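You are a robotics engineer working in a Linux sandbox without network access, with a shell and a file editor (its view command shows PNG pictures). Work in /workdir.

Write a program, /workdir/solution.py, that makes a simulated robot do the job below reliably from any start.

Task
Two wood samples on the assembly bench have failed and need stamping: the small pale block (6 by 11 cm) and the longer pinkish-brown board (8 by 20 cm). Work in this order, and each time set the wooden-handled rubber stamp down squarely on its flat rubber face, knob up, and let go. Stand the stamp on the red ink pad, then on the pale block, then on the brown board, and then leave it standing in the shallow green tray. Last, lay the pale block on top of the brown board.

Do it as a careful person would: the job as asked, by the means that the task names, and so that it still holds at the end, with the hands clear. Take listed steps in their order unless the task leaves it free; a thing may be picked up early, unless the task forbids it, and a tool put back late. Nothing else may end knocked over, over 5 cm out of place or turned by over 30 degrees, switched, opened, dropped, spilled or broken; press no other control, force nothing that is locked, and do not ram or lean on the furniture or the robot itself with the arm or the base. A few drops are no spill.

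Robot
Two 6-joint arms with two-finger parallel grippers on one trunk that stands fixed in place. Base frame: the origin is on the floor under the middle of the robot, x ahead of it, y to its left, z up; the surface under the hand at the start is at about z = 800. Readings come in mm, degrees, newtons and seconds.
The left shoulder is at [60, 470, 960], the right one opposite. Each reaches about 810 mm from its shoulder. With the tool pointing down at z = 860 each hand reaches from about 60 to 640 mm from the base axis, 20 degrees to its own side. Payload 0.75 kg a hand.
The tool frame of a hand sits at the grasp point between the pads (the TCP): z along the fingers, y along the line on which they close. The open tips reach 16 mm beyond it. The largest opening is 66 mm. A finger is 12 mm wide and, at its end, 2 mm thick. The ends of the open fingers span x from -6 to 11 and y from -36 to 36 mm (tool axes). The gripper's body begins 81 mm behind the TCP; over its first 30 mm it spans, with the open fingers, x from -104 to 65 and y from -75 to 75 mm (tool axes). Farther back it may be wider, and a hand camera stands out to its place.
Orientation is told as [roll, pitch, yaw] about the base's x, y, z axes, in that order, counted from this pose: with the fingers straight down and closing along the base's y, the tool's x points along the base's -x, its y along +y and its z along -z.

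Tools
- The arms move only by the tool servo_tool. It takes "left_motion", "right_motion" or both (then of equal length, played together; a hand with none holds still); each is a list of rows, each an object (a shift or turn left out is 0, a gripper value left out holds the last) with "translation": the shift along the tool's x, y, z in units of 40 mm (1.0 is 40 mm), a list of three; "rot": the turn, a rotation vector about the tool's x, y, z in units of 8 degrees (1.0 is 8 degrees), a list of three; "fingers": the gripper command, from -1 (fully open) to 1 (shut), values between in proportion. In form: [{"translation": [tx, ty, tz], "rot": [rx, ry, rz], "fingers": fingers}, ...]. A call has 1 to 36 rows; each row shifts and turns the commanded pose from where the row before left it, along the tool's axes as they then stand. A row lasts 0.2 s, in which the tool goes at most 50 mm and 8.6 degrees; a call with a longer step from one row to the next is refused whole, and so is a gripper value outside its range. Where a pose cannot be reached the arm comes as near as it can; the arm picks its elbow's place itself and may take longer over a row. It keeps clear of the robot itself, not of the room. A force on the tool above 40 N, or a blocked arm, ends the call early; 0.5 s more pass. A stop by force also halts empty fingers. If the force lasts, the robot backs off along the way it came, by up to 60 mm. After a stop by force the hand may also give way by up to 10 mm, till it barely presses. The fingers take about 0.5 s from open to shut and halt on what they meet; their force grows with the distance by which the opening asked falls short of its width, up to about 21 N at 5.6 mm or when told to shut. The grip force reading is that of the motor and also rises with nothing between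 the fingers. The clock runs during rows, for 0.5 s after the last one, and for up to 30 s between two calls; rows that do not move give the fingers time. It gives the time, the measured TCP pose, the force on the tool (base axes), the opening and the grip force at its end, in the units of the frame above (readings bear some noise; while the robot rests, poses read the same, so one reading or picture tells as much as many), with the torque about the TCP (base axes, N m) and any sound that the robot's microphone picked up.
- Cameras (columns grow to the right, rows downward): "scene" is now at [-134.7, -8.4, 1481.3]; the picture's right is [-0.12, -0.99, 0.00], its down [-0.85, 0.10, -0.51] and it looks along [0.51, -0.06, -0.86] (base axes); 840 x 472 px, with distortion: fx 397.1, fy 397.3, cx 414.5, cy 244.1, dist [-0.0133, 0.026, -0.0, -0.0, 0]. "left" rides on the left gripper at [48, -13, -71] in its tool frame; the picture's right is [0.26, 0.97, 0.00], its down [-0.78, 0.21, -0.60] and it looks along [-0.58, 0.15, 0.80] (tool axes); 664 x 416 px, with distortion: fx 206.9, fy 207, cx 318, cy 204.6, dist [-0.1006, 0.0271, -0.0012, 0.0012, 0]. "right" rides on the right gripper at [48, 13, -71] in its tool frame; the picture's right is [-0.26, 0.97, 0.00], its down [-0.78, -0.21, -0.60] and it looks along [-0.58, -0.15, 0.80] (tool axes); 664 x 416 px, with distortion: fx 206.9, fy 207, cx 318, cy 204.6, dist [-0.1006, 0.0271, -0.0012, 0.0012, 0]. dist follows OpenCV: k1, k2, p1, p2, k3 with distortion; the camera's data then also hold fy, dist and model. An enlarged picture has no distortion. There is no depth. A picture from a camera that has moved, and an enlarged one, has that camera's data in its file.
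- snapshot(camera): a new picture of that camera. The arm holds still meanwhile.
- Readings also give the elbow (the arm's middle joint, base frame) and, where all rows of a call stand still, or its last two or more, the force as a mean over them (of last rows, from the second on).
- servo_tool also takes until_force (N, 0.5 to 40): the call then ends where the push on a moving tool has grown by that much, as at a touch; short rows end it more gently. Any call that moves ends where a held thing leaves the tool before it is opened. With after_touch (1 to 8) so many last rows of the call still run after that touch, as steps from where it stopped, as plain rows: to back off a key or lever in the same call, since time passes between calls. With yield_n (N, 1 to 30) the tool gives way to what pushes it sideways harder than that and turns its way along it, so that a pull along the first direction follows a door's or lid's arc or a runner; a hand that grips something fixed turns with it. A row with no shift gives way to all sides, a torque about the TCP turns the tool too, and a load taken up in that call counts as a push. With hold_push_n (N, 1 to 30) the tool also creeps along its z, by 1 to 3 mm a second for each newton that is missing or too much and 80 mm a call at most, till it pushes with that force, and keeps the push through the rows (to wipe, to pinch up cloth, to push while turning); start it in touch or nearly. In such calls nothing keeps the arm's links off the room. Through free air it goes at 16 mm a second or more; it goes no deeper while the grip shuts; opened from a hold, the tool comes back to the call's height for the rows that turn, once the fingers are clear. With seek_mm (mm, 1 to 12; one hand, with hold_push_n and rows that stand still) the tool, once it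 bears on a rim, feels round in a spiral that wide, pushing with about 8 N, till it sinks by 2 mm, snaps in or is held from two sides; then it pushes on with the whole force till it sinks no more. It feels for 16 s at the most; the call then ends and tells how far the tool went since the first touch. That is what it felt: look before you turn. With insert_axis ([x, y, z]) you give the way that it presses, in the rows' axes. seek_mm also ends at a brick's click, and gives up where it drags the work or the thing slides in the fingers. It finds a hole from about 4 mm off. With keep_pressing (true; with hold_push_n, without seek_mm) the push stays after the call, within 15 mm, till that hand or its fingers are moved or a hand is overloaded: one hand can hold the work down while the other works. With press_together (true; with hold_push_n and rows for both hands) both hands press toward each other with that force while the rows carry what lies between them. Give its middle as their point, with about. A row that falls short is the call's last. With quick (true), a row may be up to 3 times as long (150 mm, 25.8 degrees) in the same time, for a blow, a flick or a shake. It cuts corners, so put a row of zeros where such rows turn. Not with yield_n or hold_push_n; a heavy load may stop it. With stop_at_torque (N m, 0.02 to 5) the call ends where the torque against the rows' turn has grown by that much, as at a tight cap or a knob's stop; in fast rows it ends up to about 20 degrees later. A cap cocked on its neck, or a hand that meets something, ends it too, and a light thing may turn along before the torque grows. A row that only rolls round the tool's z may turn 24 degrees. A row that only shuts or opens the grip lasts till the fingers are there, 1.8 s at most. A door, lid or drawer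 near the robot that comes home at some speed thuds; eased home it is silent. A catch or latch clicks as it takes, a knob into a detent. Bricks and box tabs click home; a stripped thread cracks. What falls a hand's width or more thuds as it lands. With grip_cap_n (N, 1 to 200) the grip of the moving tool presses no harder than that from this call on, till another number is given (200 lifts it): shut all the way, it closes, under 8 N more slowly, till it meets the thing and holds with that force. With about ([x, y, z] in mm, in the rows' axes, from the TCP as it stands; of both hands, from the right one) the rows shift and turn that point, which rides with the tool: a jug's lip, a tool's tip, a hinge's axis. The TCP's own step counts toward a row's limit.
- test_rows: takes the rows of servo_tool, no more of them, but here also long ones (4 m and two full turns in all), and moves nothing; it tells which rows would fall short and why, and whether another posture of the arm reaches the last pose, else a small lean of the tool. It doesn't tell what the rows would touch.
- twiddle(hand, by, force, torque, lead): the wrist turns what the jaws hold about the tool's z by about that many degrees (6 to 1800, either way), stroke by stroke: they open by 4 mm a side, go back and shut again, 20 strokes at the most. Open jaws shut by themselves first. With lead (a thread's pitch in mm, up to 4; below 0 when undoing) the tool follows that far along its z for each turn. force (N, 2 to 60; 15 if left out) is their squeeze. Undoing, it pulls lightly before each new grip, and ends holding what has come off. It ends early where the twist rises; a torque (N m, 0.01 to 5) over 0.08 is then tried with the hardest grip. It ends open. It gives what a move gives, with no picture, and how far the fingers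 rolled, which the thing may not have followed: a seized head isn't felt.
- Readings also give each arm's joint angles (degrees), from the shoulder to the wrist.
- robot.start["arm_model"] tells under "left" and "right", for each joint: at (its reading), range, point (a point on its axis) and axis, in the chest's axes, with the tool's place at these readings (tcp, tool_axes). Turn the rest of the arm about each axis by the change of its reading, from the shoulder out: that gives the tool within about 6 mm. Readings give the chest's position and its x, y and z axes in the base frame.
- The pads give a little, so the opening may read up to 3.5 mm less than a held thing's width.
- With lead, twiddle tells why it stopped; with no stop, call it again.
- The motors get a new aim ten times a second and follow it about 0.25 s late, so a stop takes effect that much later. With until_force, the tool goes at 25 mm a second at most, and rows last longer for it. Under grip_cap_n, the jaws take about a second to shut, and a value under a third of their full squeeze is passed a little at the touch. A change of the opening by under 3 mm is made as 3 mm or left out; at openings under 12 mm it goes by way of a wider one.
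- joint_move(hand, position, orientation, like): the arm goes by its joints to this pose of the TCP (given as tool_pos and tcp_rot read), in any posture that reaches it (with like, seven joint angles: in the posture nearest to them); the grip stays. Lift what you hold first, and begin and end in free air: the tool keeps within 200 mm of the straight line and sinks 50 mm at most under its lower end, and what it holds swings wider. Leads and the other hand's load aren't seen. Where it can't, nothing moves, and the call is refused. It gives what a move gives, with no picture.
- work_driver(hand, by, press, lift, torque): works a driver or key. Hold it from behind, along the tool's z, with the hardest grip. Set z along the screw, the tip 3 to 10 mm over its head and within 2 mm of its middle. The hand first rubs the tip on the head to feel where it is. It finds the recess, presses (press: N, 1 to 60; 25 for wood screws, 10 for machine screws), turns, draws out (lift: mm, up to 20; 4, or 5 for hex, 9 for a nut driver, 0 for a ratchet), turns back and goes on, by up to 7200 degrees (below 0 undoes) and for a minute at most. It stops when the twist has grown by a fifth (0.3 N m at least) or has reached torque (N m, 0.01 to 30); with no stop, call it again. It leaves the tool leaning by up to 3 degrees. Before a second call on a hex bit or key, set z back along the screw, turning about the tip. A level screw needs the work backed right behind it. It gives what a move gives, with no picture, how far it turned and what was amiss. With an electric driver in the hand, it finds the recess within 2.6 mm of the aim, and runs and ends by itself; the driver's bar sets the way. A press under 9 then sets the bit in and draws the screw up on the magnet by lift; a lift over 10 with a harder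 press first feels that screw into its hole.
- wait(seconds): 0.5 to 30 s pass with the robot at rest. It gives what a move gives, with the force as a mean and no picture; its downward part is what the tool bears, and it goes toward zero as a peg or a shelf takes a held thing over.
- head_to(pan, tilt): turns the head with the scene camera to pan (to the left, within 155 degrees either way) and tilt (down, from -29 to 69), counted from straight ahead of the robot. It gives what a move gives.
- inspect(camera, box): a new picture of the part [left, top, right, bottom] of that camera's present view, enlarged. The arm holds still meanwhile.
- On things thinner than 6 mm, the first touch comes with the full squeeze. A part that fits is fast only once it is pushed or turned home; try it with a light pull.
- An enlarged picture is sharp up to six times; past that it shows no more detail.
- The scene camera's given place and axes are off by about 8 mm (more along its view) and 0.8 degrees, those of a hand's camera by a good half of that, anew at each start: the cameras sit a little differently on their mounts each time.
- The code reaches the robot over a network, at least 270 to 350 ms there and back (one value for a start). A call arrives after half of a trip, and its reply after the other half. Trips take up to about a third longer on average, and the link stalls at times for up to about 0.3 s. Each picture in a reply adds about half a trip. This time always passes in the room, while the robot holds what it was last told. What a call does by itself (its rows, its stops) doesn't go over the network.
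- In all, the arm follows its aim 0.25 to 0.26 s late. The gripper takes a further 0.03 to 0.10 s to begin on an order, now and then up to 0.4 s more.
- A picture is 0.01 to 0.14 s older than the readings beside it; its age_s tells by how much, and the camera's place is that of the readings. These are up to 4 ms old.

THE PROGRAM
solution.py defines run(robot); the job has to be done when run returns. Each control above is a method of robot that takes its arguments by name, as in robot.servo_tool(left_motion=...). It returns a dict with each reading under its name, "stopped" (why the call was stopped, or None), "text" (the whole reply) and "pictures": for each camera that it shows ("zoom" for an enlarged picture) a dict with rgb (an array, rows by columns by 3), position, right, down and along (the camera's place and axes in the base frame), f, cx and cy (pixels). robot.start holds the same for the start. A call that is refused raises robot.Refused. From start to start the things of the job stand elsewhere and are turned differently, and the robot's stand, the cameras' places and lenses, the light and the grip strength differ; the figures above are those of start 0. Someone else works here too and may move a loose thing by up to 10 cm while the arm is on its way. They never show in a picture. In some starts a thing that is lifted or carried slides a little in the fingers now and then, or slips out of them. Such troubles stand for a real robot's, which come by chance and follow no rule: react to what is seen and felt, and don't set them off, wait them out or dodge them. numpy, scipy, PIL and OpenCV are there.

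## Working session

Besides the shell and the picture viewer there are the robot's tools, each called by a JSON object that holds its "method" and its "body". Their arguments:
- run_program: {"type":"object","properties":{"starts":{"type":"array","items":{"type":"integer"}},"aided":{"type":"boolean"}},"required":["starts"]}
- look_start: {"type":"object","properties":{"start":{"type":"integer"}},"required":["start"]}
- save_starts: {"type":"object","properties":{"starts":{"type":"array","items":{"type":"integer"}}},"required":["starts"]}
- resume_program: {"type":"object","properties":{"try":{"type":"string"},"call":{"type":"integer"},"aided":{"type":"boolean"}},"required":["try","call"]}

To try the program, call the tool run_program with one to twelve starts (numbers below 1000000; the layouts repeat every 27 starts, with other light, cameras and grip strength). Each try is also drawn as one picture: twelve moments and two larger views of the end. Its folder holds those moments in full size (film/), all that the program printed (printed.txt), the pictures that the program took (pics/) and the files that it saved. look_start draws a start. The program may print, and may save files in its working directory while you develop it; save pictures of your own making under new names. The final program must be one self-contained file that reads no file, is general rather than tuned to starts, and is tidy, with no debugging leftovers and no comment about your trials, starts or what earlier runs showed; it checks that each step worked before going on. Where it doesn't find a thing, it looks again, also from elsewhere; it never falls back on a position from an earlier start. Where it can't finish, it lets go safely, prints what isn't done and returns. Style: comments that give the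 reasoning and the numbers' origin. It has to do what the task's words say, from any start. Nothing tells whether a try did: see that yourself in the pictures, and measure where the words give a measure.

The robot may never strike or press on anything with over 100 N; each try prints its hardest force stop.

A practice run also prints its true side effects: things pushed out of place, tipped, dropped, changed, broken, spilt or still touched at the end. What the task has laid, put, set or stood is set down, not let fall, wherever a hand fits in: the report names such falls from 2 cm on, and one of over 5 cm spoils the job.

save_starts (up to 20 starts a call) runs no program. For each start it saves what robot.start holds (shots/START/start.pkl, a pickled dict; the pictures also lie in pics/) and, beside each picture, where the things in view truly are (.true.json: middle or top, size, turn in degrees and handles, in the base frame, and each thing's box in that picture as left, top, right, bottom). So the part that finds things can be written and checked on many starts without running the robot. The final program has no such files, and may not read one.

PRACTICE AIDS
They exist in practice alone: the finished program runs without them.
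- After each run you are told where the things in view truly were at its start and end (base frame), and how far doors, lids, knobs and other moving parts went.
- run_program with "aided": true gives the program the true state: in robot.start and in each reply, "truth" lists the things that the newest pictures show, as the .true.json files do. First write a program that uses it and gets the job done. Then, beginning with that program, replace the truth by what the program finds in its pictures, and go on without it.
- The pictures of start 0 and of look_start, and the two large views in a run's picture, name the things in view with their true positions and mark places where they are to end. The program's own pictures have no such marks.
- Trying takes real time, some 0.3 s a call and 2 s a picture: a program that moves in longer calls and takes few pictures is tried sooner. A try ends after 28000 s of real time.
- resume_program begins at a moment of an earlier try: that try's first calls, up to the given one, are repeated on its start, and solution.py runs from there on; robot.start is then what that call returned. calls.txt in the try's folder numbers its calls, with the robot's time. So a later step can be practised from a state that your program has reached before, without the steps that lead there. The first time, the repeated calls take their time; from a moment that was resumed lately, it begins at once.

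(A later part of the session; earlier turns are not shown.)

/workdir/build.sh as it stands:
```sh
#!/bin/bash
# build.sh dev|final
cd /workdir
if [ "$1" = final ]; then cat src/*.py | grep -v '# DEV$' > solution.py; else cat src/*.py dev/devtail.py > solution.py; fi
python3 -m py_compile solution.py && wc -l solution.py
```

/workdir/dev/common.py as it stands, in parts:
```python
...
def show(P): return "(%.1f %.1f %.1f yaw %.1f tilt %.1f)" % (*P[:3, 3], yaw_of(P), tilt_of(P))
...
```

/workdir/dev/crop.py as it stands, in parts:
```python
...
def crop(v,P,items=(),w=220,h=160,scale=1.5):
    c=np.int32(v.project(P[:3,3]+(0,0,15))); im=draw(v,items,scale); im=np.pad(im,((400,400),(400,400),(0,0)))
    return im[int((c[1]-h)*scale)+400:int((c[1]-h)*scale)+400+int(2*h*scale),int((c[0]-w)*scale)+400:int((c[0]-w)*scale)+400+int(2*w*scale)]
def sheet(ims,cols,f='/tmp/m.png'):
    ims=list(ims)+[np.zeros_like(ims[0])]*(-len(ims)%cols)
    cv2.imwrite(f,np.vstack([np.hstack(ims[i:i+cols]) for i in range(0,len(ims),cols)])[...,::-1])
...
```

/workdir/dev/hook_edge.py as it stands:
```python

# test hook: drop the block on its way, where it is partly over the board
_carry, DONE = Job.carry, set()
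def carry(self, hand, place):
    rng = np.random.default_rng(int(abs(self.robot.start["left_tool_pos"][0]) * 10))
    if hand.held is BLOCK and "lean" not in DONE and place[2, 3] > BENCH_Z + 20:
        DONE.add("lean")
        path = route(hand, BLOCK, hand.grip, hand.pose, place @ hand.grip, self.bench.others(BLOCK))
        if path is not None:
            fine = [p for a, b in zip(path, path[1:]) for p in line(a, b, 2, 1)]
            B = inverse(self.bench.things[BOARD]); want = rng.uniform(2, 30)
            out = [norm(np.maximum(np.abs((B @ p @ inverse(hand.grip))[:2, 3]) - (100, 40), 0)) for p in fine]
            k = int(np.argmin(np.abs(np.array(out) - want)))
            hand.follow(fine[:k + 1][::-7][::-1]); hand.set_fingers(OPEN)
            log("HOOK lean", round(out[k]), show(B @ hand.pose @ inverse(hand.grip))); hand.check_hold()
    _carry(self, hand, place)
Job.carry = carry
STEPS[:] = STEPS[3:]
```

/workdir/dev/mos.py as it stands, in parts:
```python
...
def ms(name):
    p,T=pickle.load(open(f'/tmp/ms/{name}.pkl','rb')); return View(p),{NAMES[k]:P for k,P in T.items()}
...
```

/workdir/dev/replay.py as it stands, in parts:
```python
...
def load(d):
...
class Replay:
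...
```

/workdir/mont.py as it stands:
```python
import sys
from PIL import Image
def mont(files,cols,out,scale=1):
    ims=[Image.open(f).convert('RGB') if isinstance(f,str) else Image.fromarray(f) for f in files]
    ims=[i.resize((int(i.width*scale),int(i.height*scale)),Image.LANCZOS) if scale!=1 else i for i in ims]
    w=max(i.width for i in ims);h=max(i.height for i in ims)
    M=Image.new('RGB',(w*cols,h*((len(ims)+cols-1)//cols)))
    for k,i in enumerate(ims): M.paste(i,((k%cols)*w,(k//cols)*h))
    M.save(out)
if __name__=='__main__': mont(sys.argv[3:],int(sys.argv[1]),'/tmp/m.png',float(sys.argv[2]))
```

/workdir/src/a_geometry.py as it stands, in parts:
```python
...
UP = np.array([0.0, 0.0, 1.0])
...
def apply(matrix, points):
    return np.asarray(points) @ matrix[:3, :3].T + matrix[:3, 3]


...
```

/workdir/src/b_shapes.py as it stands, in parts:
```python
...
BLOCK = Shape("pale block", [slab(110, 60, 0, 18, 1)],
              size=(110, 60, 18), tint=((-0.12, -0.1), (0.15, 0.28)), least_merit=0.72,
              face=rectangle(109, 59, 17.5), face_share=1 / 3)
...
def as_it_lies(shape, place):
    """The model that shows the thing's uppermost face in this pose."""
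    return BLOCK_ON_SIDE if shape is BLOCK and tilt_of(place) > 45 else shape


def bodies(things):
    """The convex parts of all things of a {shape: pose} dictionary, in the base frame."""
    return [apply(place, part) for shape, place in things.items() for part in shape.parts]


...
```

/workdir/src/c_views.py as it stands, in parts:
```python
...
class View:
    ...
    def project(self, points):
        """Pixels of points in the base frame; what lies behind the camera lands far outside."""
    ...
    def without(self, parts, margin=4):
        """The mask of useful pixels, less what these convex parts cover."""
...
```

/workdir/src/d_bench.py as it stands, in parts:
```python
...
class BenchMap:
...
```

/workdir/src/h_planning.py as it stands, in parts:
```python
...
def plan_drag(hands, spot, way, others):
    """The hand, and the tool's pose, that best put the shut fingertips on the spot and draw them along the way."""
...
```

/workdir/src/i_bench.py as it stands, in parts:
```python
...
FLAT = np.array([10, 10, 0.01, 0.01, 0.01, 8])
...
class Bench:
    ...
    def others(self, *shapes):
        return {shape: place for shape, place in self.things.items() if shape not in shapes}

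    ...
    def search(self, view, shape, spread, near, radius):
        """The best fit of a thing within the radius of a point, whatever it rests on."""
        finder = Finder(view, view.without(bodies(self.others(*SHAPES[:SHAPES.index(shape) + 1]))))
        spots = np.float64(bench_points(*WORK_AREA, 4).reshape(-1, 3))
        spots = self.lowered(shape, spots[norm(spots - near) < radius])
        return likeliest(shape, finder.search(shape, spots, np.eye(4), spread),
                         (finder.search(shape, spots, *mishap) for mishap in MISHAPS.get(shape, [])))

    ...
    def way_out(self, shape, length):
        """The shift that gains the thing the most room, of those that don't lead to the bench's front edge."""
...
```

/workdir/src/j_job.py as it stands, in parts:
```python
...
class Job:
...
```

```bash
cd /workdir; cat dev/common.py | head -20; cat > /tmp/b3.py <<'EOF'
exec(open('/workdir/dev/mos.py').read())
exec(open('/workdir/dev/replay.py').read().split("if __name__")[0])
ims=[]
for run in sys.argv[2:]:
    v,T=ms('e'+run); R=Replay(load('023_start'+run)); job=Job(R); b=job.bench; b.things=dict(T); P=b.things.pop(BLOCK); t=time.time()
    f=b.search(v,BLOCK,FLAT,P[:3,3],130); b.things[BLOCK]=f.pose; b.map=BenchMap(v, v.without(bodies(b.things), 6))
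    way=b.way_out(BLOCK,35); spot=apply(f.pose,as_it_lies(BLOCK,f.pose).swatch).mean(0)+8*UP
    try:
        hand,tool=plan_drag(job.hands,spot,way,b.others(BLOCK)); print(run,show(f.pose),way,hand.side,show(tool),flush=True)
    except Trouble as e: print(run,e)
    a,c=np.int32(v.project(np.array([spot,spot+way])-8*UP)); cv2.arrowedLine(v.rgb,tuple(a),tuple(c),(255,0,0),2)
    ims.append(crop(v,f.pose,w=200,h=160,scale=1))
sheet(ims,3,sys.argv[1])
EOF
python3 /tmp/b3.py /tmp/m.png 4001 4002 4003 4004 4005 4007 4008 4009 4010 2>&1 | tail -20
```

```text
import glob,pickle,time,sys,json,os
sys.path.insert(0,'/workdir')
from mont import mont
for f in sorted(glob.glob('/workdir/src/*.py')): exec(compile(open(f).read(),f,'exec'))
np.set_printoptions(precision=2,suppress=True,linewidth=160)
def draw(view,items,scale=1,im=None):
    im=cv2.resize(view.rgb,None,fx=scale,fy=scale,interpolation=cv2.INTER_CUBIC) if im is None else im
    for shape,P in items:
        pts,_=outline(shape,apply(inverse(P),view.eye),160)
        for u in view.project(apply(P,pts)): cv2.circle(im,tuple(np.int32((u+.5)*scale)),1,(0,60,255),-1)
    return im
def toolpose(r,h): return pose(r[h+'_tool_pos'],Rotation.from_euler('xyz',r[h+'_tcp_rot'],degrees=True).as_matrix()@DOWN)
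SH={'rubber stamp':STAMP,'ink pad':PAD,'ash test piece':BLOCK,'walnut sample board':BOARD,'kit tray':TRAY}
def truth(things):
    T={}
    for t in things:
        if t['name'] in SH and ('top' in t or t['name']!='ink pad') and ('centre' in t or 'top' in t):
            p=t.get('centre',t.get('top')); T[SH[t['name']]]=upright(p[0],p[1],800,t['yaw'])
    return T
def layout(s): return truth([t for k in (s%27,s%27+27) for f in glob.glob(f'/workdir/shots/{k}/pics/*.true.json') for t in json.load(open(f))['things']])
4001 (291.9 100.3 800.0 yaw 170.3 tilt 0.0) [ 0. 35.  0.] left (293.9 96.8 842.0 yaw 120.0 tilt 180.0)
4002 (365.7 142.5 800.0 yaw -1.6 tilt 0.0) [ 0. 35.  0.] left (368.5 139.6 842.0 yaw 135.0 tilt 180.0)
4003 (279.6 253.5 822.1 yaw 159.0 tilt 22.7) [ 0. 35.  0.] left (282.2 257.7 862.7 yaw 135.0 tilt 180.0)
4004 (336.4 76.5 800.0 yaw 99.6 tilt 0.0) [33.81  9.06  0.  ] left (339.9 74.5 842.0 yaw 150.0 tilt 180.0)
4005 (320.0 200.3 800.0 yaw 167.1 tilt 0.0) [ 0. 35.  0.] left (322.8 197.5 842.0 yaw 135.0 tilt 180.0)
4007 (320.9 224.5 830.0 yaw 166.4 tilt 90.0) [ 9.06 33.81  0.  ] left (325.8 230.5 884.0 yaw 135.0 tilt 180.0)
4008 (340.3 -87.8 819.2 yaw 146.7 tilt 23.5) [ 9.06 33.81  0.  ] right (342.1 -81.1 860.2 yaw -120.0 tilt 165.0)
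4009 (272.9 101.5 815.8 yaw -141.7 tilt 29.2) [ 0. 35.  0.] left (269.6 105.0 855.5 yaw 120.0 tilt 180.0)
4010 (338.1 -13.5 830.0 yaw -174.2 tilt 90.0) [ 0. 35.  0.] left (337.0 -4.4 884.5 yaw 120.0 tilt 165.0)
```

View /tmp/m.png

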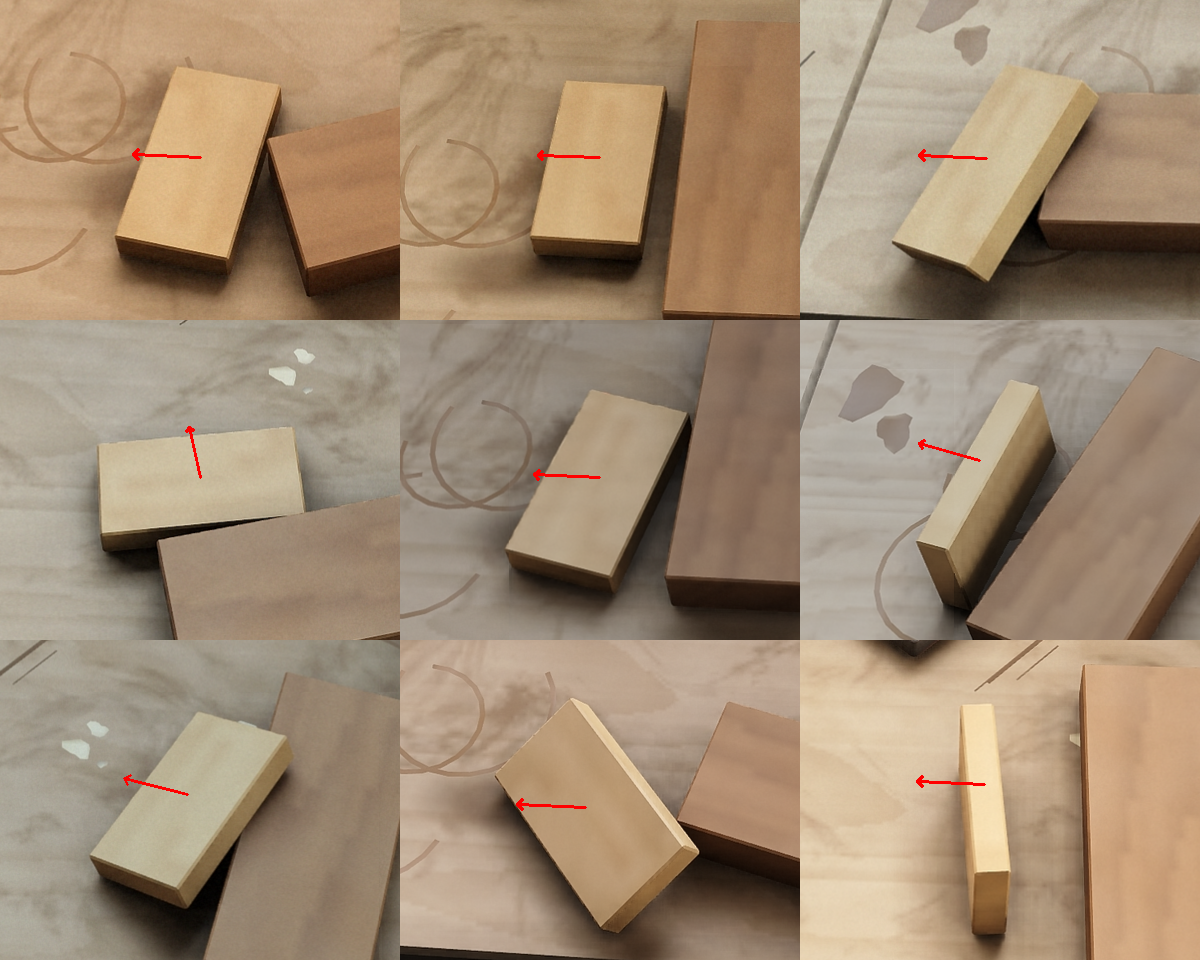

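```bash
cd /workdir; ./build.sh dev; cat dev/hook_edge.py >> solution.py; python3 -m py_compile solution.py && echo ok
```

```text
1611 solution.py
ok
```

{"method": "run_program", "body": {"starts": [4003,4006,4007,4008,4009,4010]}}

```text
start 4003: the program ran to its end; ended at 185 s after 104 calls; force stops 0; side effects: none; picture: runs/024_start4003/film.png
truly, at the start (base frame, mm): rubber stamp middle [426.0, 241.0, 839.0], turned 146.0 degrees; ink pad top [543.0, 251.0, 814.0], turned -175.0 degrees; ash test piece middle [260.0, 383.0, 809.0], turned -150.0 degrees; walnut sample board middle [288.0, 130.0, 815.0], turned -88.0 degrees; kit tray top [601.0, 56.0, 804.0], turned -169.0 degrees; stool leg middle [500.0, -470.0, 814.0], turned -90.0 degrees; stool leg middle [550.0, -470.0, 814.0], turned -90.0 degrees; stool leg middle [600.0, -470.0, 814.0], turned -90.0 degrees; carpenter pencil middle [475.0, 577.0, 803.0], turned -92.0 degrees; ink pad middle [546.0, 215.0, 808.0], turned -175.0 degrees; pencilled panel middle [590.0, -720.0, 808.0], turned 0.0 degrees; moisture meter power button middle [570.0, 679.0, 836.0], slid to -0.0 (shut 0.0, open 5.0); moisture meter middle [570.0, 701.0, 814.0], turned 0.0 degrees; beech dowel middle [670.0, 610.0, 805.0], turned -80.0 degrees
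truly, at the end (base frame, mm): rubber stamp middle [603.0, 55.0, 843.0], turned 11.0 degrees; ink pad top [543.0, 251.0, 814.0], turned -175.0 degrees; ash test piece middle [289.0, 131.0, 839.0], turned 92.0 degrees; walnut sample board middle [288.0, 127.0, 815.0], turned -88.0 degrees; kit tray top [601.0, 56.0, 804.0], turned -169.0 degrees; carpenter pencil middle [475.0, 577.0, 803.0], turned -92.0 degrees; stool leg middle [500.0, -470.0, 814.0], turned -90.0 degrees; stool leg middle [550.0, -470.0, 814.0], turned -90.0 degrees
truly, parts that move: moisture meter power button slides from 0 (shut) to 5 (open) mm: -0 at the start, -0 to -0 on the way, -0 at the end; abrasives drawer slides from 0 (shut) to 312 (open) mm: 0 at the start, 0 to 0 on the way, 0 at the end; palm sander run button slides from 0 (shut) to 5 (open) mm: -0 at the start, -0 to -0 on the way, -0 at the end; cordless driver trigger slides from 0 (shut) to 5 (open) mm: -0 at the start, -0 to -0 on the way, -0 at the end; palm sander pad turns from 0 (shut) to 360 (open) degrees: 0 at the start, 0 to 0 on the way, 0 at the end; cordless driver direction slider slides from 0 (shut) to 12 (open) mm: -0 at the start, -0 to -0 on the way, -0 at the end; bits drawer slides from 0 (shut) to 312 (open) mm: 0 at the start, 0 to 0 on the way, 0 at the end
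pale block to brown board: the pale block isn't in the fingers

start 4006: the program ran to its end; ended at 267 s after 161 calls; force stops 0; side effects: none; picture: runs/024_start4006/film.png
truly, at the start (base frame, mm): rubber stamp middle [434.0, 131.0, 839.0], turned -122.0 degrees; ink pad top [615.0, 103.0, 814.0], turned 139.0 degrees; ash test piece middle [381.0, 307.0, 809.0], turned -3.0 degrees; walnut sample board middle [330.0, 58.0, 815.0], turned -90.0 degrees; kit tray top [616.0, -116.0, 804.0], turned 173.0 degrees; carpenter pencil middle [525.0, 577.0, 803.0], turned -92.0 degrees; ink pad middle [591.0, 75.0, 808.0], turned 139.0 degrees; kit tray middle [616.0, -116.0, 815.0], turned 173.0 degrees; abrasives drawer middle [440.0, 95.0, 668.0], slid to 0.0 (shut 0.0, open 312.0)
truly, at the end (base frame, mm): rubber stamp middle [622.0, -114.0, 843.0], turned 174.0 degrees; ink pad top [615.0, 103.0, 814.0], turned 139.0 degrees; ash test piece middle [328.0, 46.0, 839.0], turned 89.0 degrees; walnut sample board middle [329.0, 46.0, 815.0], turned -91.0 degrees; kit tray top [616.0, -116.0, 804.0], turned 173.0 degrees; stool leg middle [550.0, -470.0, 814.0], turned -90.0 degrees; carpenter pencil middle [525.0, 577.0, 803.0], turned -92.0 degrees
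truly, parts that move: abrasives drawer slides from 0 (shut) to 312 (open) mm: 0 at the start, 0 to 0 on the way, 0 at the end; palm sander run button slides from 0 (shut) to 5 (open) mm: -0 at the start, -0 to -0 on the way, -0 at the end; palm sander pad turns from 0 (shut) to 360 (open) degrees: 0 at the start, 0 to 0 on the way, 0 at the end; cordless driver trigger slides from 0 (shut) to 5 (open) mm: -0 at the start, -0 to -0 on the way, -0 at the end; cordless driver direction slider slides from 0 (shut) to 12 (open) mm: -0 at the start, -0 to -0 on the way, -0 at the end; clamps drawer slides from 0 (shut) to 312 (open) mm: 0 at the start, 0 to 0 on the way, 0 at the end; moisture meter power button slides from 0 (shut) to 5 (open) mm: -0 at the start, -0 to -0 on the way, -0 at the end; bits drawer slides from 0 (shut) to 312 (open) mm: 0 at the start, 0 to 0 on the way, 0 at the end
pale block to brown board: the pale block isn't in the fingers
pale block to brown board: the brown board isn't where it was

start 4007: the program ran to its end; ended at 394 s after 231 calls; force stops 0; side effects: none; picture: runs/024_start4007/film.png
truly, at the start (base frame, mm): rubber stamp middle [414.0, 313.0, 839.0], turned 111.0 degrees; ink pad top [561.0, 238.0, 814.0], turned 17.0 degrees; ash test piece middle [296.0, 390.0, 809.0], turned -177.0 degrees; walnut sample board middle [314.0, 152.0, 815.0], turned -21.0 degrees; kit tray top [544.0, -28.0, 804.0], turned -119.0 degrees; stool leg middle [500.0, -470.0, 814.0], turned -90.0 degrees; stool leg middle [550.0, -470.0, 814.0], turned -90.0 degrees; stool leg middle [600.0, -470.0, 814.0], turned -90.0 degrees; carpenter pencil middle [475.0, 577.0, 803.0], turned -92.0 degrees; ink pad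 middle [551.0, 273.0, 808.0], turned 17.0 degrees; pencilled panel middle [590.0, -720.0, 808.0], turned 0.0 degrees; moisture meter power button middle [570.0, 702.0, 836.0], slid to -0.0 (shut 0.0, open 5.0)
truly, at the end (base frame, mm): rubber stamp middle [546.0, -29.0, 843.0], turned -120.0 degrees; ink pad top [561.0, 238.0, 814.0], turned 17.0 degrees; ash test piece middle [312.0, 250.0, 830.0], turned 150.0 degrees; walnut sample board middle [314.0, 152.0, 815.0], turned -21.0 degrees; kit tray top [544.0, -28.0, 804.0], turned -119.0 degrees; stool leg middle [500.0, -470.0, 814.0], turned -90.0 degrees; carpenter pencil middle [475.0, 577.0, 803.0], turned -92.0 degrees; stool leg middle [550.0, -470.0, 814.0], turned -90.0 degrees; clamps drawer middle [390.0, -435.0, 668.0], slid to 0.0 (shut 0.0, open 312.0)
truly, parts that move: moisture meter power button slides from 0 (shut) to 5 (open) mm: -0 at the start, -0 to -0 on the way, -0 at the end; clamps drawer slides from 0 (shut) to 312 (open) mm: 0 at the start, 0 to 0 on the way, 0 at the end; bits drawer slides from 0 (shut) to 312 (open) mm: 0 at the start, 0 to 0 on the way, 0 at the end; cordless driver trigger slides from 0 (shut) to 5 (open) mm: -0 at the start, -0 to -0 on the way, -0 at the end; abrasives drawer slides from 0 (shut) to 312 (open) mm: 0 at the start, 0 to 0 on the way, 0 at the end; palm sander run button slides from 0 (shut) to 5 (open) mm: -0 at the start, -0 to -0 on the way, -0 at the end; cordless driver direction slider slides from 0 (shut) to 12 (open) mm: -0 at the start, -0 to -0 on the way, -0 at the end; palm sander pad turns from 0 (shut) to 360 (open) degrees: 0 at the start, 0 to 0 on the way, 0 at the end
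pale block to brown board: the left arm stopped: stopped in row 5 (left hand): the held thing left the tool; the commanded pose is now the measured one
pale block to brown board: the pale block isn't in the fingers
Not done: pale block on brown board

start 4008: the program ran to its end; ended at 442 s after 272 calls; force stops 0; side effects: none; picture: runs/024_start4008/film.png
truly, at the start (base frame, mm): rubber stamp middle [380.0, -14.0, 839.0], turned -44.0 degrees; ink pad top [609.0, 43.0, 814.0], turned 24.0 degrees; ash test piece middle [308.0, 207.0, 809.0], turned 53.0 degrees; walnut sample board middle [351.0, -147.0, 815.0], turned 165.0 degrees; kit tray top [471.0, -282.0, 804.0], turned -179.0 degrees; kit tray middle [471.0, -282.0, 815.0], turned -179.0 degrees; ink pad middle [594.0, 76.0, 808.0], turned 24.0 degrees; stool leg middle [500.0, -470.0, 814.0], turned -90.0 degrees; moisture meter power button middle [570.0, 450.0, 836.0], slid to -0.0 (shut 0.0, open 5.0); palm sander run button middle [738.0, 90.0, 900.0], slid to -0.0 (shut 0.0, open 5.0)
truly, at the end (base frame, mm): rubber stamp middle [475.0, -285.0, 843.0], turned 2.0 degrees; ink pad top [609.0, 43.0, 814.0], turned 24.0 degrees; ash test piece middle [339.0, -108.0, 824.0], turned 170.0 degrees; walnut sample board middle [346.0, -176.0, 815.0], turned 170.0 degrees; kit tray top [472.0, -286.0, 804.0], turned -178.0 degrees; stool leg middle [500.0, -470.0, 814.0], turned -90.0 degrees; carpenter pencil middle [475.0, 577.0, 803.0], turned -92.0 degrees; kit tray middle [472.0, -286.0, 815.0], turned -178.0 degrees; stool leg middle [550.0, -470.0, 814.0], turned -90.0 degrees; moisture meter power button middle [570.0, 450.0, 836.0], slid to -0.0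 (shut 0.0, open 5.0); moisture meter middle [570.0, 472.0, 814.0], turned 0.0 degrees; clamps drawer middle [390.0, -435.0, 668.0], slid to 0.0 (shut 0.0, open 312.0); stool leg middle [600.0, -470.0, 814.0], turned -90.0 degrees
truly, parts that move: moisture meter power button slides from 0 (shut) to 5 (open) mm: -0 at the start, -0 to -0 on the way, -0 at the end; palm sander run button slides from 0 (shut) to 5 (open) mm: -0 at the start, -0 to -0 on the way, -0 at the end; clamps drawer slides from 0 (shut) to 312 (open) mm: 0 at the start, 0 to 0 on the way, 0 at the end; abrasives drawer slides from 0 (shut) to 312 (open) mm: 0 at the start, 0 to 0 on the way, 0 at the end; palm sander pad turns from 0 (shut) to 360 (open) degrees: 0 at the start, 0 to 0 on the way, 0 at the end
pale block to brown board: the pale block isn't in the fingers
Not done: pale block on brown board

start 4009: the program ran to its end; ended at 357 s after 181 calls; force stops 0; side effects: none; picture: runs/024_start4009/film.png
truly, at the start (base frame, mm): rubber stamp middle [314.0, 136.0, 839.0], turned 167.0 degrees; ink pad top [636.0, 159.0, 814.0], turned 82.0 degrees; ash test piece middle [285.0, 279.0, 809.0], turned -5.0 degrees; walnut sample board middle [278.0, -31.0, 815.0], turned -105.0 degrees; kit tray top [605.0, -67.0, 804.0], turned 89.0 degrees; kit tray middle [605.0, -67.0, 815.0], turned 89.0 degrees; ink pad middle [600.0, 164.0, 808.0], turned 82.0 degrees; carpenter pencil middle [475.0, 577.0, 803.0], turned -92.0 degrees; moisture meter power button middle [570.0, 570.0, 836.0], slid to -0.0 (shut 0.0, open 5.0); palm sander run button middle [738.0, 90.0, 900.0], slid to -0.0 (shut 0.0, open 5.0)
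truly, at the end (base frame, mm): rubber stamp middle [607.0, -67.0, 843.0], turned 88.0 degrees; ink pad top [636.0, 159.0, 814.0], turned 82.0 degrees; ash test piece middle [276.0, -33.0, 839.0], turned -105.0 degrees; walnut sample board middle [276.0, -35.0, 815.0], turned -105.0 degrees; kit tray top [605.0, -67.0, 804.0], turned 89.0 degrees; stool leg middle [500.0, -470.0, 814.0], turned -90.0 degrees; carpenter pencil middle [475.0, 577.0, 803.0], turned -92.0 degrees; stool leg middle [550.0, -470.0, 814.0], turned -90.0 degrees; moisture meter power button middle [570.0, 570.0, 836.0], slid to -0.0 (shut 0.0, open 5.0); clamps drawer middle [390.0, -435.0, 668.0], slid to 0.0 (shut 0.0, open 312.0)
truly, parts that move: moisture meter power button slides from 0 (shut) to 5 (open) mm: -0 at the start, -0 to -0 on the way, -0 at the end; palm sander run button slides from 0 (shut) to 5 (open) mm: -0 at the start, -0 to -0 on the way, -0 at the end; clamps drawer slides from 0 (shut) to 312 (open) mm: 0 at the start, 0 to 0 on the way, 0 at the end; abrasives drawer slides from 0 (shut) to 312 (open) mm: 0 at the start, 0 to 0 on the way, 0 at the end; palm sander pad turns from 0 (shut) to 360 (open) degrees: 0 at the start, 0 to 0 on the way, 0 at the end; cordless driver trigger slides from 0 (shut) to 5 (open) mm: -0 at the start, -0 to -0 on the way, -0 at the end; cordless driver direction slider slides from 0 (shut) to 12 (open) mm: -0 at the start, -0 to -0 on the way, -0 at the end; bits drawer slides from 0 (shut) to 312 (open) mm: 0 at the start, 0 to 0 on the way, 0 at the end
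pale block to brown board: the pale block isn't where it was
pale block to brown board: the pale block isn't in the fingers

start 4010: the program ran to its end; ended at 331 s after 198 calls; force stops 0; side effects: none; picture: runs/024_start4010/film.png
truly, at the start (base frame, mm): rubber stamp middle [395.0, 34.0, 839.0], turned 117.0 degrees; ink pad top [537.0, 52.0, 814.0], turned -132.0 degrees; ash test piece middle [384.0, 149.0, 809.0], turned -126.0 degrees; walnut sample board middle [350.0, -104.0, 815.0], turned 0.0 degrees; kit tray top [462.0, -273.0, 804.0], turned -116.0 degrees; kit tray middle [462.0, -273.0, 815.0], turned -116.0 degrees; ink pad middle [564.0, 28.0, 808.0], turned -132.0 degrees
truly, at the end (base frame, mm): rubber stamp middle [465.0, -274.0, 843.0], turned 64.0 degrees; ink pad top [537.0, 52.0, 814.0], turned -132.0 degrees; ash test piece middle [350.0, -114.0, 839.0], turned -177.0 degrees; walnut sample board middle [351.0, -115.0, 815.0], turned 2.0 degrees; kit tray top [462.0, -273.0, 804.0], turned -116.0 degrees; carpenter pencil middle [475.0, 527.0, 803.0], turned -92.0 degrees; stool leg middle [500.0, -520.0, 814.0], turned -90.0 degrees; kit tray middle [462.0, -273.0, 815.0], turned -116.0 degrees; stool leg middle [550.0, -520.0, 814.0], turned -90.0 degrees; moisture meter power button middle [570.0, 426.0, 836.0], slid to -0.0 (shut 0.0, open 5.0); moisture meter middle [570.0, 448.0, 814.0], turned 0.0 degrees; clamps drawer middle [390.0, -485.0, 668.0], slid to 0.0 (shut 0.0, open 312.0)
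truly, parts that move: moisture meter power button slides from 0 (shut) to 5 (open) mm: -0 at the start, -0 to -0 on the way, -0 at the end; clamps drawer slides from 0 (shut) to 312 (open) mm: 0 at the start, 0 to 0 on the way, 0 at the end; abrasives drawer slides from 0 (shut) to 312 (open) mm: 0 at the start, 0 to 0 on the way, 0 at the end; palm sander run button slides from 0 (shut) to 5 (open) mm: -0 at the start, -0 to -0 on the way, -0 at the end; palm sander pad turns from 0 (shut) to 360 (open) degrees: 0 at the start, 0 to 0 on the way, 0 at the end; cordless driver trigger slides from 0 (shut) to 5 (open) mm: -0 at the start, -0 to -0 on the way, -0 at the end
pale block to brown board: the pale block isn't in the fingers
pale block to brown board: the brown board isn't where it was
```

```bash
cd /workdir; for s in 4003 4007 4008 4009 4010; do echo "== $s"; sed -n '/HOOK/,$p' runs/024_start$s/log.txt | grep -E 'HOOK|survey (pale|brown)|drag|touched|TROUBLE|plan|FORCE' | cut -c1-150; done
```

```text
== 4003
HOOK lean 23 (123.8 12.8 43.4 yaw -123.1 tilt 0.7)
TROUBLE the pale block isn't in the fingers
survey pale block (287.5 270.7 800.0 yaw 175.5 tilt 0.0) 0.91 0.91
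survey brown board (290.6 129.5 800.0 yaw 91.5 tilt 0.0) 0.99 1.00
plan pale block brown board left 6.1 (290.5 270.5 824.0 yaw 175.5 tilt 180.0) (290.7 126.5 854.0 yaw 91.5 tilt 180.0)
survey pale block (291.5 130.1 830.0 yaw 91.5 tilt 0.0) 0.96 1.00
survey brown board (291.2 127.2 800.0 yaw 91.2 tilt 0.0) 0.99 1.00
== 4007
HOOK lean 13 (23.7 -53.2 45.9 yaw 5.6 tilt 0.2)
TROUBLE the pale block isn't in the fingers
survey pale block (327.6 240.7 830.0 yaw -21.9 tilt 90.0) 0.88 0.78
survey brown board (323.2 156.9 800.0 yaw 159.4 tilt 0.0) 1.00 1.00
drag left (327.6 240.7 830.0 yaw -21.9 tilt 90.0) [-17.5  30.3   0. ] (327.1 229.6 884.0 yaw 135.0 tilt 180.0)
  touched [ 0.8 -0.7 -8.3 -0.5 -0.1 -0.2]
  dragged [-14.1  27.7  -8.9  -1.4  -0.8  -0.1]
survey pale block (323.3 243.8 830.0 yaw -22.6 tilt 90.0) 0.98 0.79
survey brown board (323.2 156.9 800.0 yaw 159.4 tilt 0.0) 1.00 1.00
drag left (323.3 243.8 830.0 yaw -22.6 tilt 90.0) [-17.5  30.3   0. ] (322.7 232.7 884.0 yaw 135.0 tilt 180.0)
   FORCE [1.3, -0.5, 25.4]
  touched [ 0.9 -0.7 -8.6 -0.4 -0.4 -0. ]
  dragged [-15.2  28.   -9.   -1.   -1.2   0.1]
survey pale block (318.3 249.0 830.0 yaw -24.2 tilt 90.0) 0.99 0.79
survey brown board (323.2 156.9 800.0 yaw 159.4 tilt 0.0) 1.00 1.00
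drag left (318.3 249.0 830.0 yaw -24.2 tilt 90.0) [-17.5  30.3   0. ] (317.4 238.0 884.0 yaw 135.0 tilt 180.0)
  touched [ 2.1 -2.  -8.  -0.4 -0.4 -0. ]
  dragged [-14.4  27.  -10.   -0.8  -0.8  -0.1]
survey pale block (312.7 253.6 830.0 yaw -24.5 tilt 90.0) 0.97 0.80
survey brown board (323.2 156.9 800.0 yaw 159.4 tilt 0.0) 1.00 1.00
drag left (312.7 253.6 830.0 yaw -24.5 tilt 90.0) [-17.5  30.3   0. ] (311.8 242.6 884.0 yaw 135.0 tilt 180.0)
  touched [ 1.5 -0.7 -8.6 -0.3 -0.3 -0. ]
  dragged [-15.5  26.4  -9.   -0.9  -0.9  -0. ]
survey pale block (305.2 261.3 830.0 yaw -26.2 tilt 90.0) 0.98 0.82
survey brown board (323.2 156.9 800.0 yaw 159.4 tilt 0.0) 1.00 1.00
drag left (305.2 261.3 830.0 yaw -26.2 tilt 90.0) [33.8 -9.1  0. ] (304.0 250.4 884.0 yaw 135.0 tilt 180.0)
  touched [ 0.   0.2 -8.7 -0.2 -0.1 -0.1]
  dragged [ 34.9 -10.9  -8.3  -0.4  -0.3  -0.1]
survey pale block (330.4 252.4 830.0 yaw -25.9 tilt 90.0) 0.88 0.81
survey brown board (323.2 156.9 800.0 yaw 159.4 tilt 0.0) 1.00 1.00
drag left (330.4 252.4 830.0 yaw -25.9 tilt 90.0) [-17.5  30.3   0. ] (330.0 242.3 884.0 yaw 150.0 tilt 180.0)
  touched [ 0.1 -0.6 -8.4 -0.1 -0.2  0.2]
  dragged [-14.4  27.6  -8.6  -0.7  -1.3   0.2]
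== 4008
HOOK lean 7 (23.4 -46.9 45.5 yaw -28.7 tilt 0.3)
TROUBLE the pale block isn't in the fingers
survey pale block (324.8 -83.8 819.2 yaw 153.2 tilt 25.7) 0.89 1.00
survey brown board (332.2 -152.0 800.0 yaw 164.1 tilt 0.0) 0.99 1.00
drag right (324.8 -83.8 819.2 yaw 153.2 tilt 25.7) [ 9.1 33.8  0. ] (326.8 -76.5 860.0 yaw -120.0 tilt 165.0)
  touched [-0.1  2.6 -6.7  0.6 -0.1 -0.1]
  dragged [  9.6  35.1 -11.9  -0.   -0.   -0. ]
survey pale block (323.4 -83.0 817.6 yaw 160.7 tilt 32.7) 0.88 1.00
survey brown board (332.1 -152.4 800.0 yaw 164.3 tilt 0.0) 0.99 1.00
drag right (323.4 -83.0 817.6 yaw 160.7 tilt 32.7) [ 9.1 33.8  0. ] (326.5 -74.0 857.3 yaw -120.0 tilt 165.0)
  touched [ 0.8  0.8 -4.7  0.3 -0.3  0.3]
  dragged [11.7 33.  -9.6 -0.1 -0.1  0.3]
survey pale block (323.1 -82.5 817.6 yaw 162.4 tilt 32.7) 0.90 1.00
survey brown board (332.0 -152.5 800.0 yaw 164.3 tilt 0.0) 0.98 1.00
drag right (323.1 -82.5 817.6 yaw 162.4 tilt 32.7) [ 9.1 33.8  0. ] (325.9 -73.5 857.3 yaw -120.0 tilt 165.0)
  touched [ -0.4   0.4 -28.6  -0.   -0.1   0.1]
  dragged [  8.8  31.4 -36.3  -0.5   0.5   0.3]
survey pale block (320.9 -94.6 817.6 yaw 165.0 tilt 32.7) 0.97 0.96
survey brown board (330.8 -158.0 800.0 yaw 164.9 tilt 0.0) 0.98 0.68
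drag right (320.9 -94.6 817.6 yaw 165.0 tilt 32.7) [ 9.1 33.8  0. ] (323.3 -85.4 857.3 yaw -120.0 tilt 165.0)
  touched [ -0.8   0.4 -29.2  -0.1   0.1   0.1]
  dragged [  8.8  31.8 -34.5  -0.5   0.4   0. ]
survey pale block (319.5 -104.8 817.6 yaw 166.5 tilt 32.7) 0.97 0.96
survey brown board (328.5 -168.5 800.0 yaw 166.6 tilt 0.0) 0.97 0.68
drag right (319.5 -104.8 817.6 yaw 166.5 tilt 32.7) [ 9.1 33.8  0. ] (321.6 -95.6 857.3 yaw -120.0 tilt 165.0)
  touched [  1.2  -0.2 -29.5   0.2  -0.5   0.1]
  dragged [ 10.3  31.3 -34.7  -0.3  -0.2  -0.2]
survey pale block (319.5 -119.5 817.6 yaw 169.5 tilt 32.7) 0.97 0.94
survey brown board (326.6 -181.2 800.0 yaw 169.5 tilt 0.0) 0.98 0.66
drag right (319.5 -119.5 817.6 yaw 169.5 tilt 32.7) [ 9.1 33.8  0. ] (324.1 -107.1 856.8 yaw -135.0 tilt 180.0)
  touched [-0.2  0.3 -5.5  0.5 -0.2  0.4]
  dragged [ 8.1 33.3 -9.1  0.5 -0.1  0.5]
== 4009
HOOK lean 13 (110.7 11.7 44.6 yaw -147.9 tilt 0.4)
TROUBLE the pale block isn't in the fingers
survey pale block (291.4 71.6 822.1 yaw 105.7 tilt 22.0) 0.89 1.00
survey brown board (274.2 -45.8 800.0 yaw 74.0 tilt 0.0) 1.00 1.00
drag left (291.4 71.6 822.1 yaw 105.7 tilt 22.0) [ 0. 35.  0.] (295.4 74.6 862.7 yaw 120.0 tilt 180.0)
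  touched [ 1.5 -1.5 -4.2 -0.3 -0.4 -0.2]
  dragged [ 0.3 31.6 -7.1 -0.6 -0.5 -0.2]
survey pale block (311.1 90.9 816.5 yaw 85.8 tilt 17.0) 0.88 1.00
survey brown board (273.6 -46.8 800.0 yaw 74.2 tilt 0.0) 0.99 1.00
drag left (311.1 90.9 816.5 yaw 85.8 tilt 17.0) [ 9.1 33.8  0. ] (314.6 92.5 857.8 yaw 120.0 tilt 180.0)
  touched [ 0.9 -0.4 -5.5 -0.1  0.1  0.1]
  dragged [ 8.3 32.7 -8.9 -0.2  0.2 -0. ]
survey pale block (309.7 102.7 800.0 yaw 74.1 tilt 0.0) 0.87 0.97
survey brown board (272.8 -48.9 800.0 yaw 74.1 tilt 0.0) 0.98 1.00
plan pale block brown board left 2.1 (309.3 101.4 820.7 yaw 74.1 tilt 170.0) (272.4 -50.3 850.7 yaw 74.1 tilt 170.0)
survey pale block (272.0 -47.4 830.0 yaw 74.3 tilt 0.0) 1.00 1.00
survey brown board (272.5 -49.4 800.0 yaw 74.2 tilt 0.0) 0.99 1.00
== 4010
HOOK lean 21 (3.1 -61.8 47.8 yaw -165.4 tilt 0.4)
TROUBLE the pale block isn't in the fingers
survey pale block (347.2 -23.1 800.0 yaw 3.1 tilt 0.0) 0.99 0.94
survey brown board (350.7 -101.9 800.0 yaw -179.3 tilt 0.0) 0.98 1.00
plan pale block brown board right 7.2 (348.6 -23.1 825.7 yaw -176.9 tilt 170.0) (352.1 -101.9 855.7 yaw -179.3 tilt 170.0)
   FORCE [4.1, 17.4, 19.7]
   FORCE [3.0, 14.2, 21.4]
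   FORCE [2.6, 14.0, 25.1]
survey brown board (351.9 -112.0 800.0 yaw -177.1 tilt 0.0) 0.99 0.34
TROUBLE the brown board isn't where it was
survey pale block (348.3 -22.9 800.0 yaw 3.2 tilt 0.0) 0.99 1.00
survey brown board (351.3 -112.1 800.0 yaw -177.1 tilt 0.0) 1.00 0.92
plan pale block brown board right 5.2 (345.4 -23.1 819.0 yaw 3.2 tilt 180.0) (348.3 -112.3 849.0 yaw 2.9 tilt 180.0)
   FORCE [-15.0, -23.8, -8.3]
survey pale block (350.5 -110.7 830.0 yaw 3.0 tilt 0.0) 0.98 1.00
survey brown board (351.3 -112.1 800.0 yaw -177.1 tilt 0.0) 0.99 1.00
```

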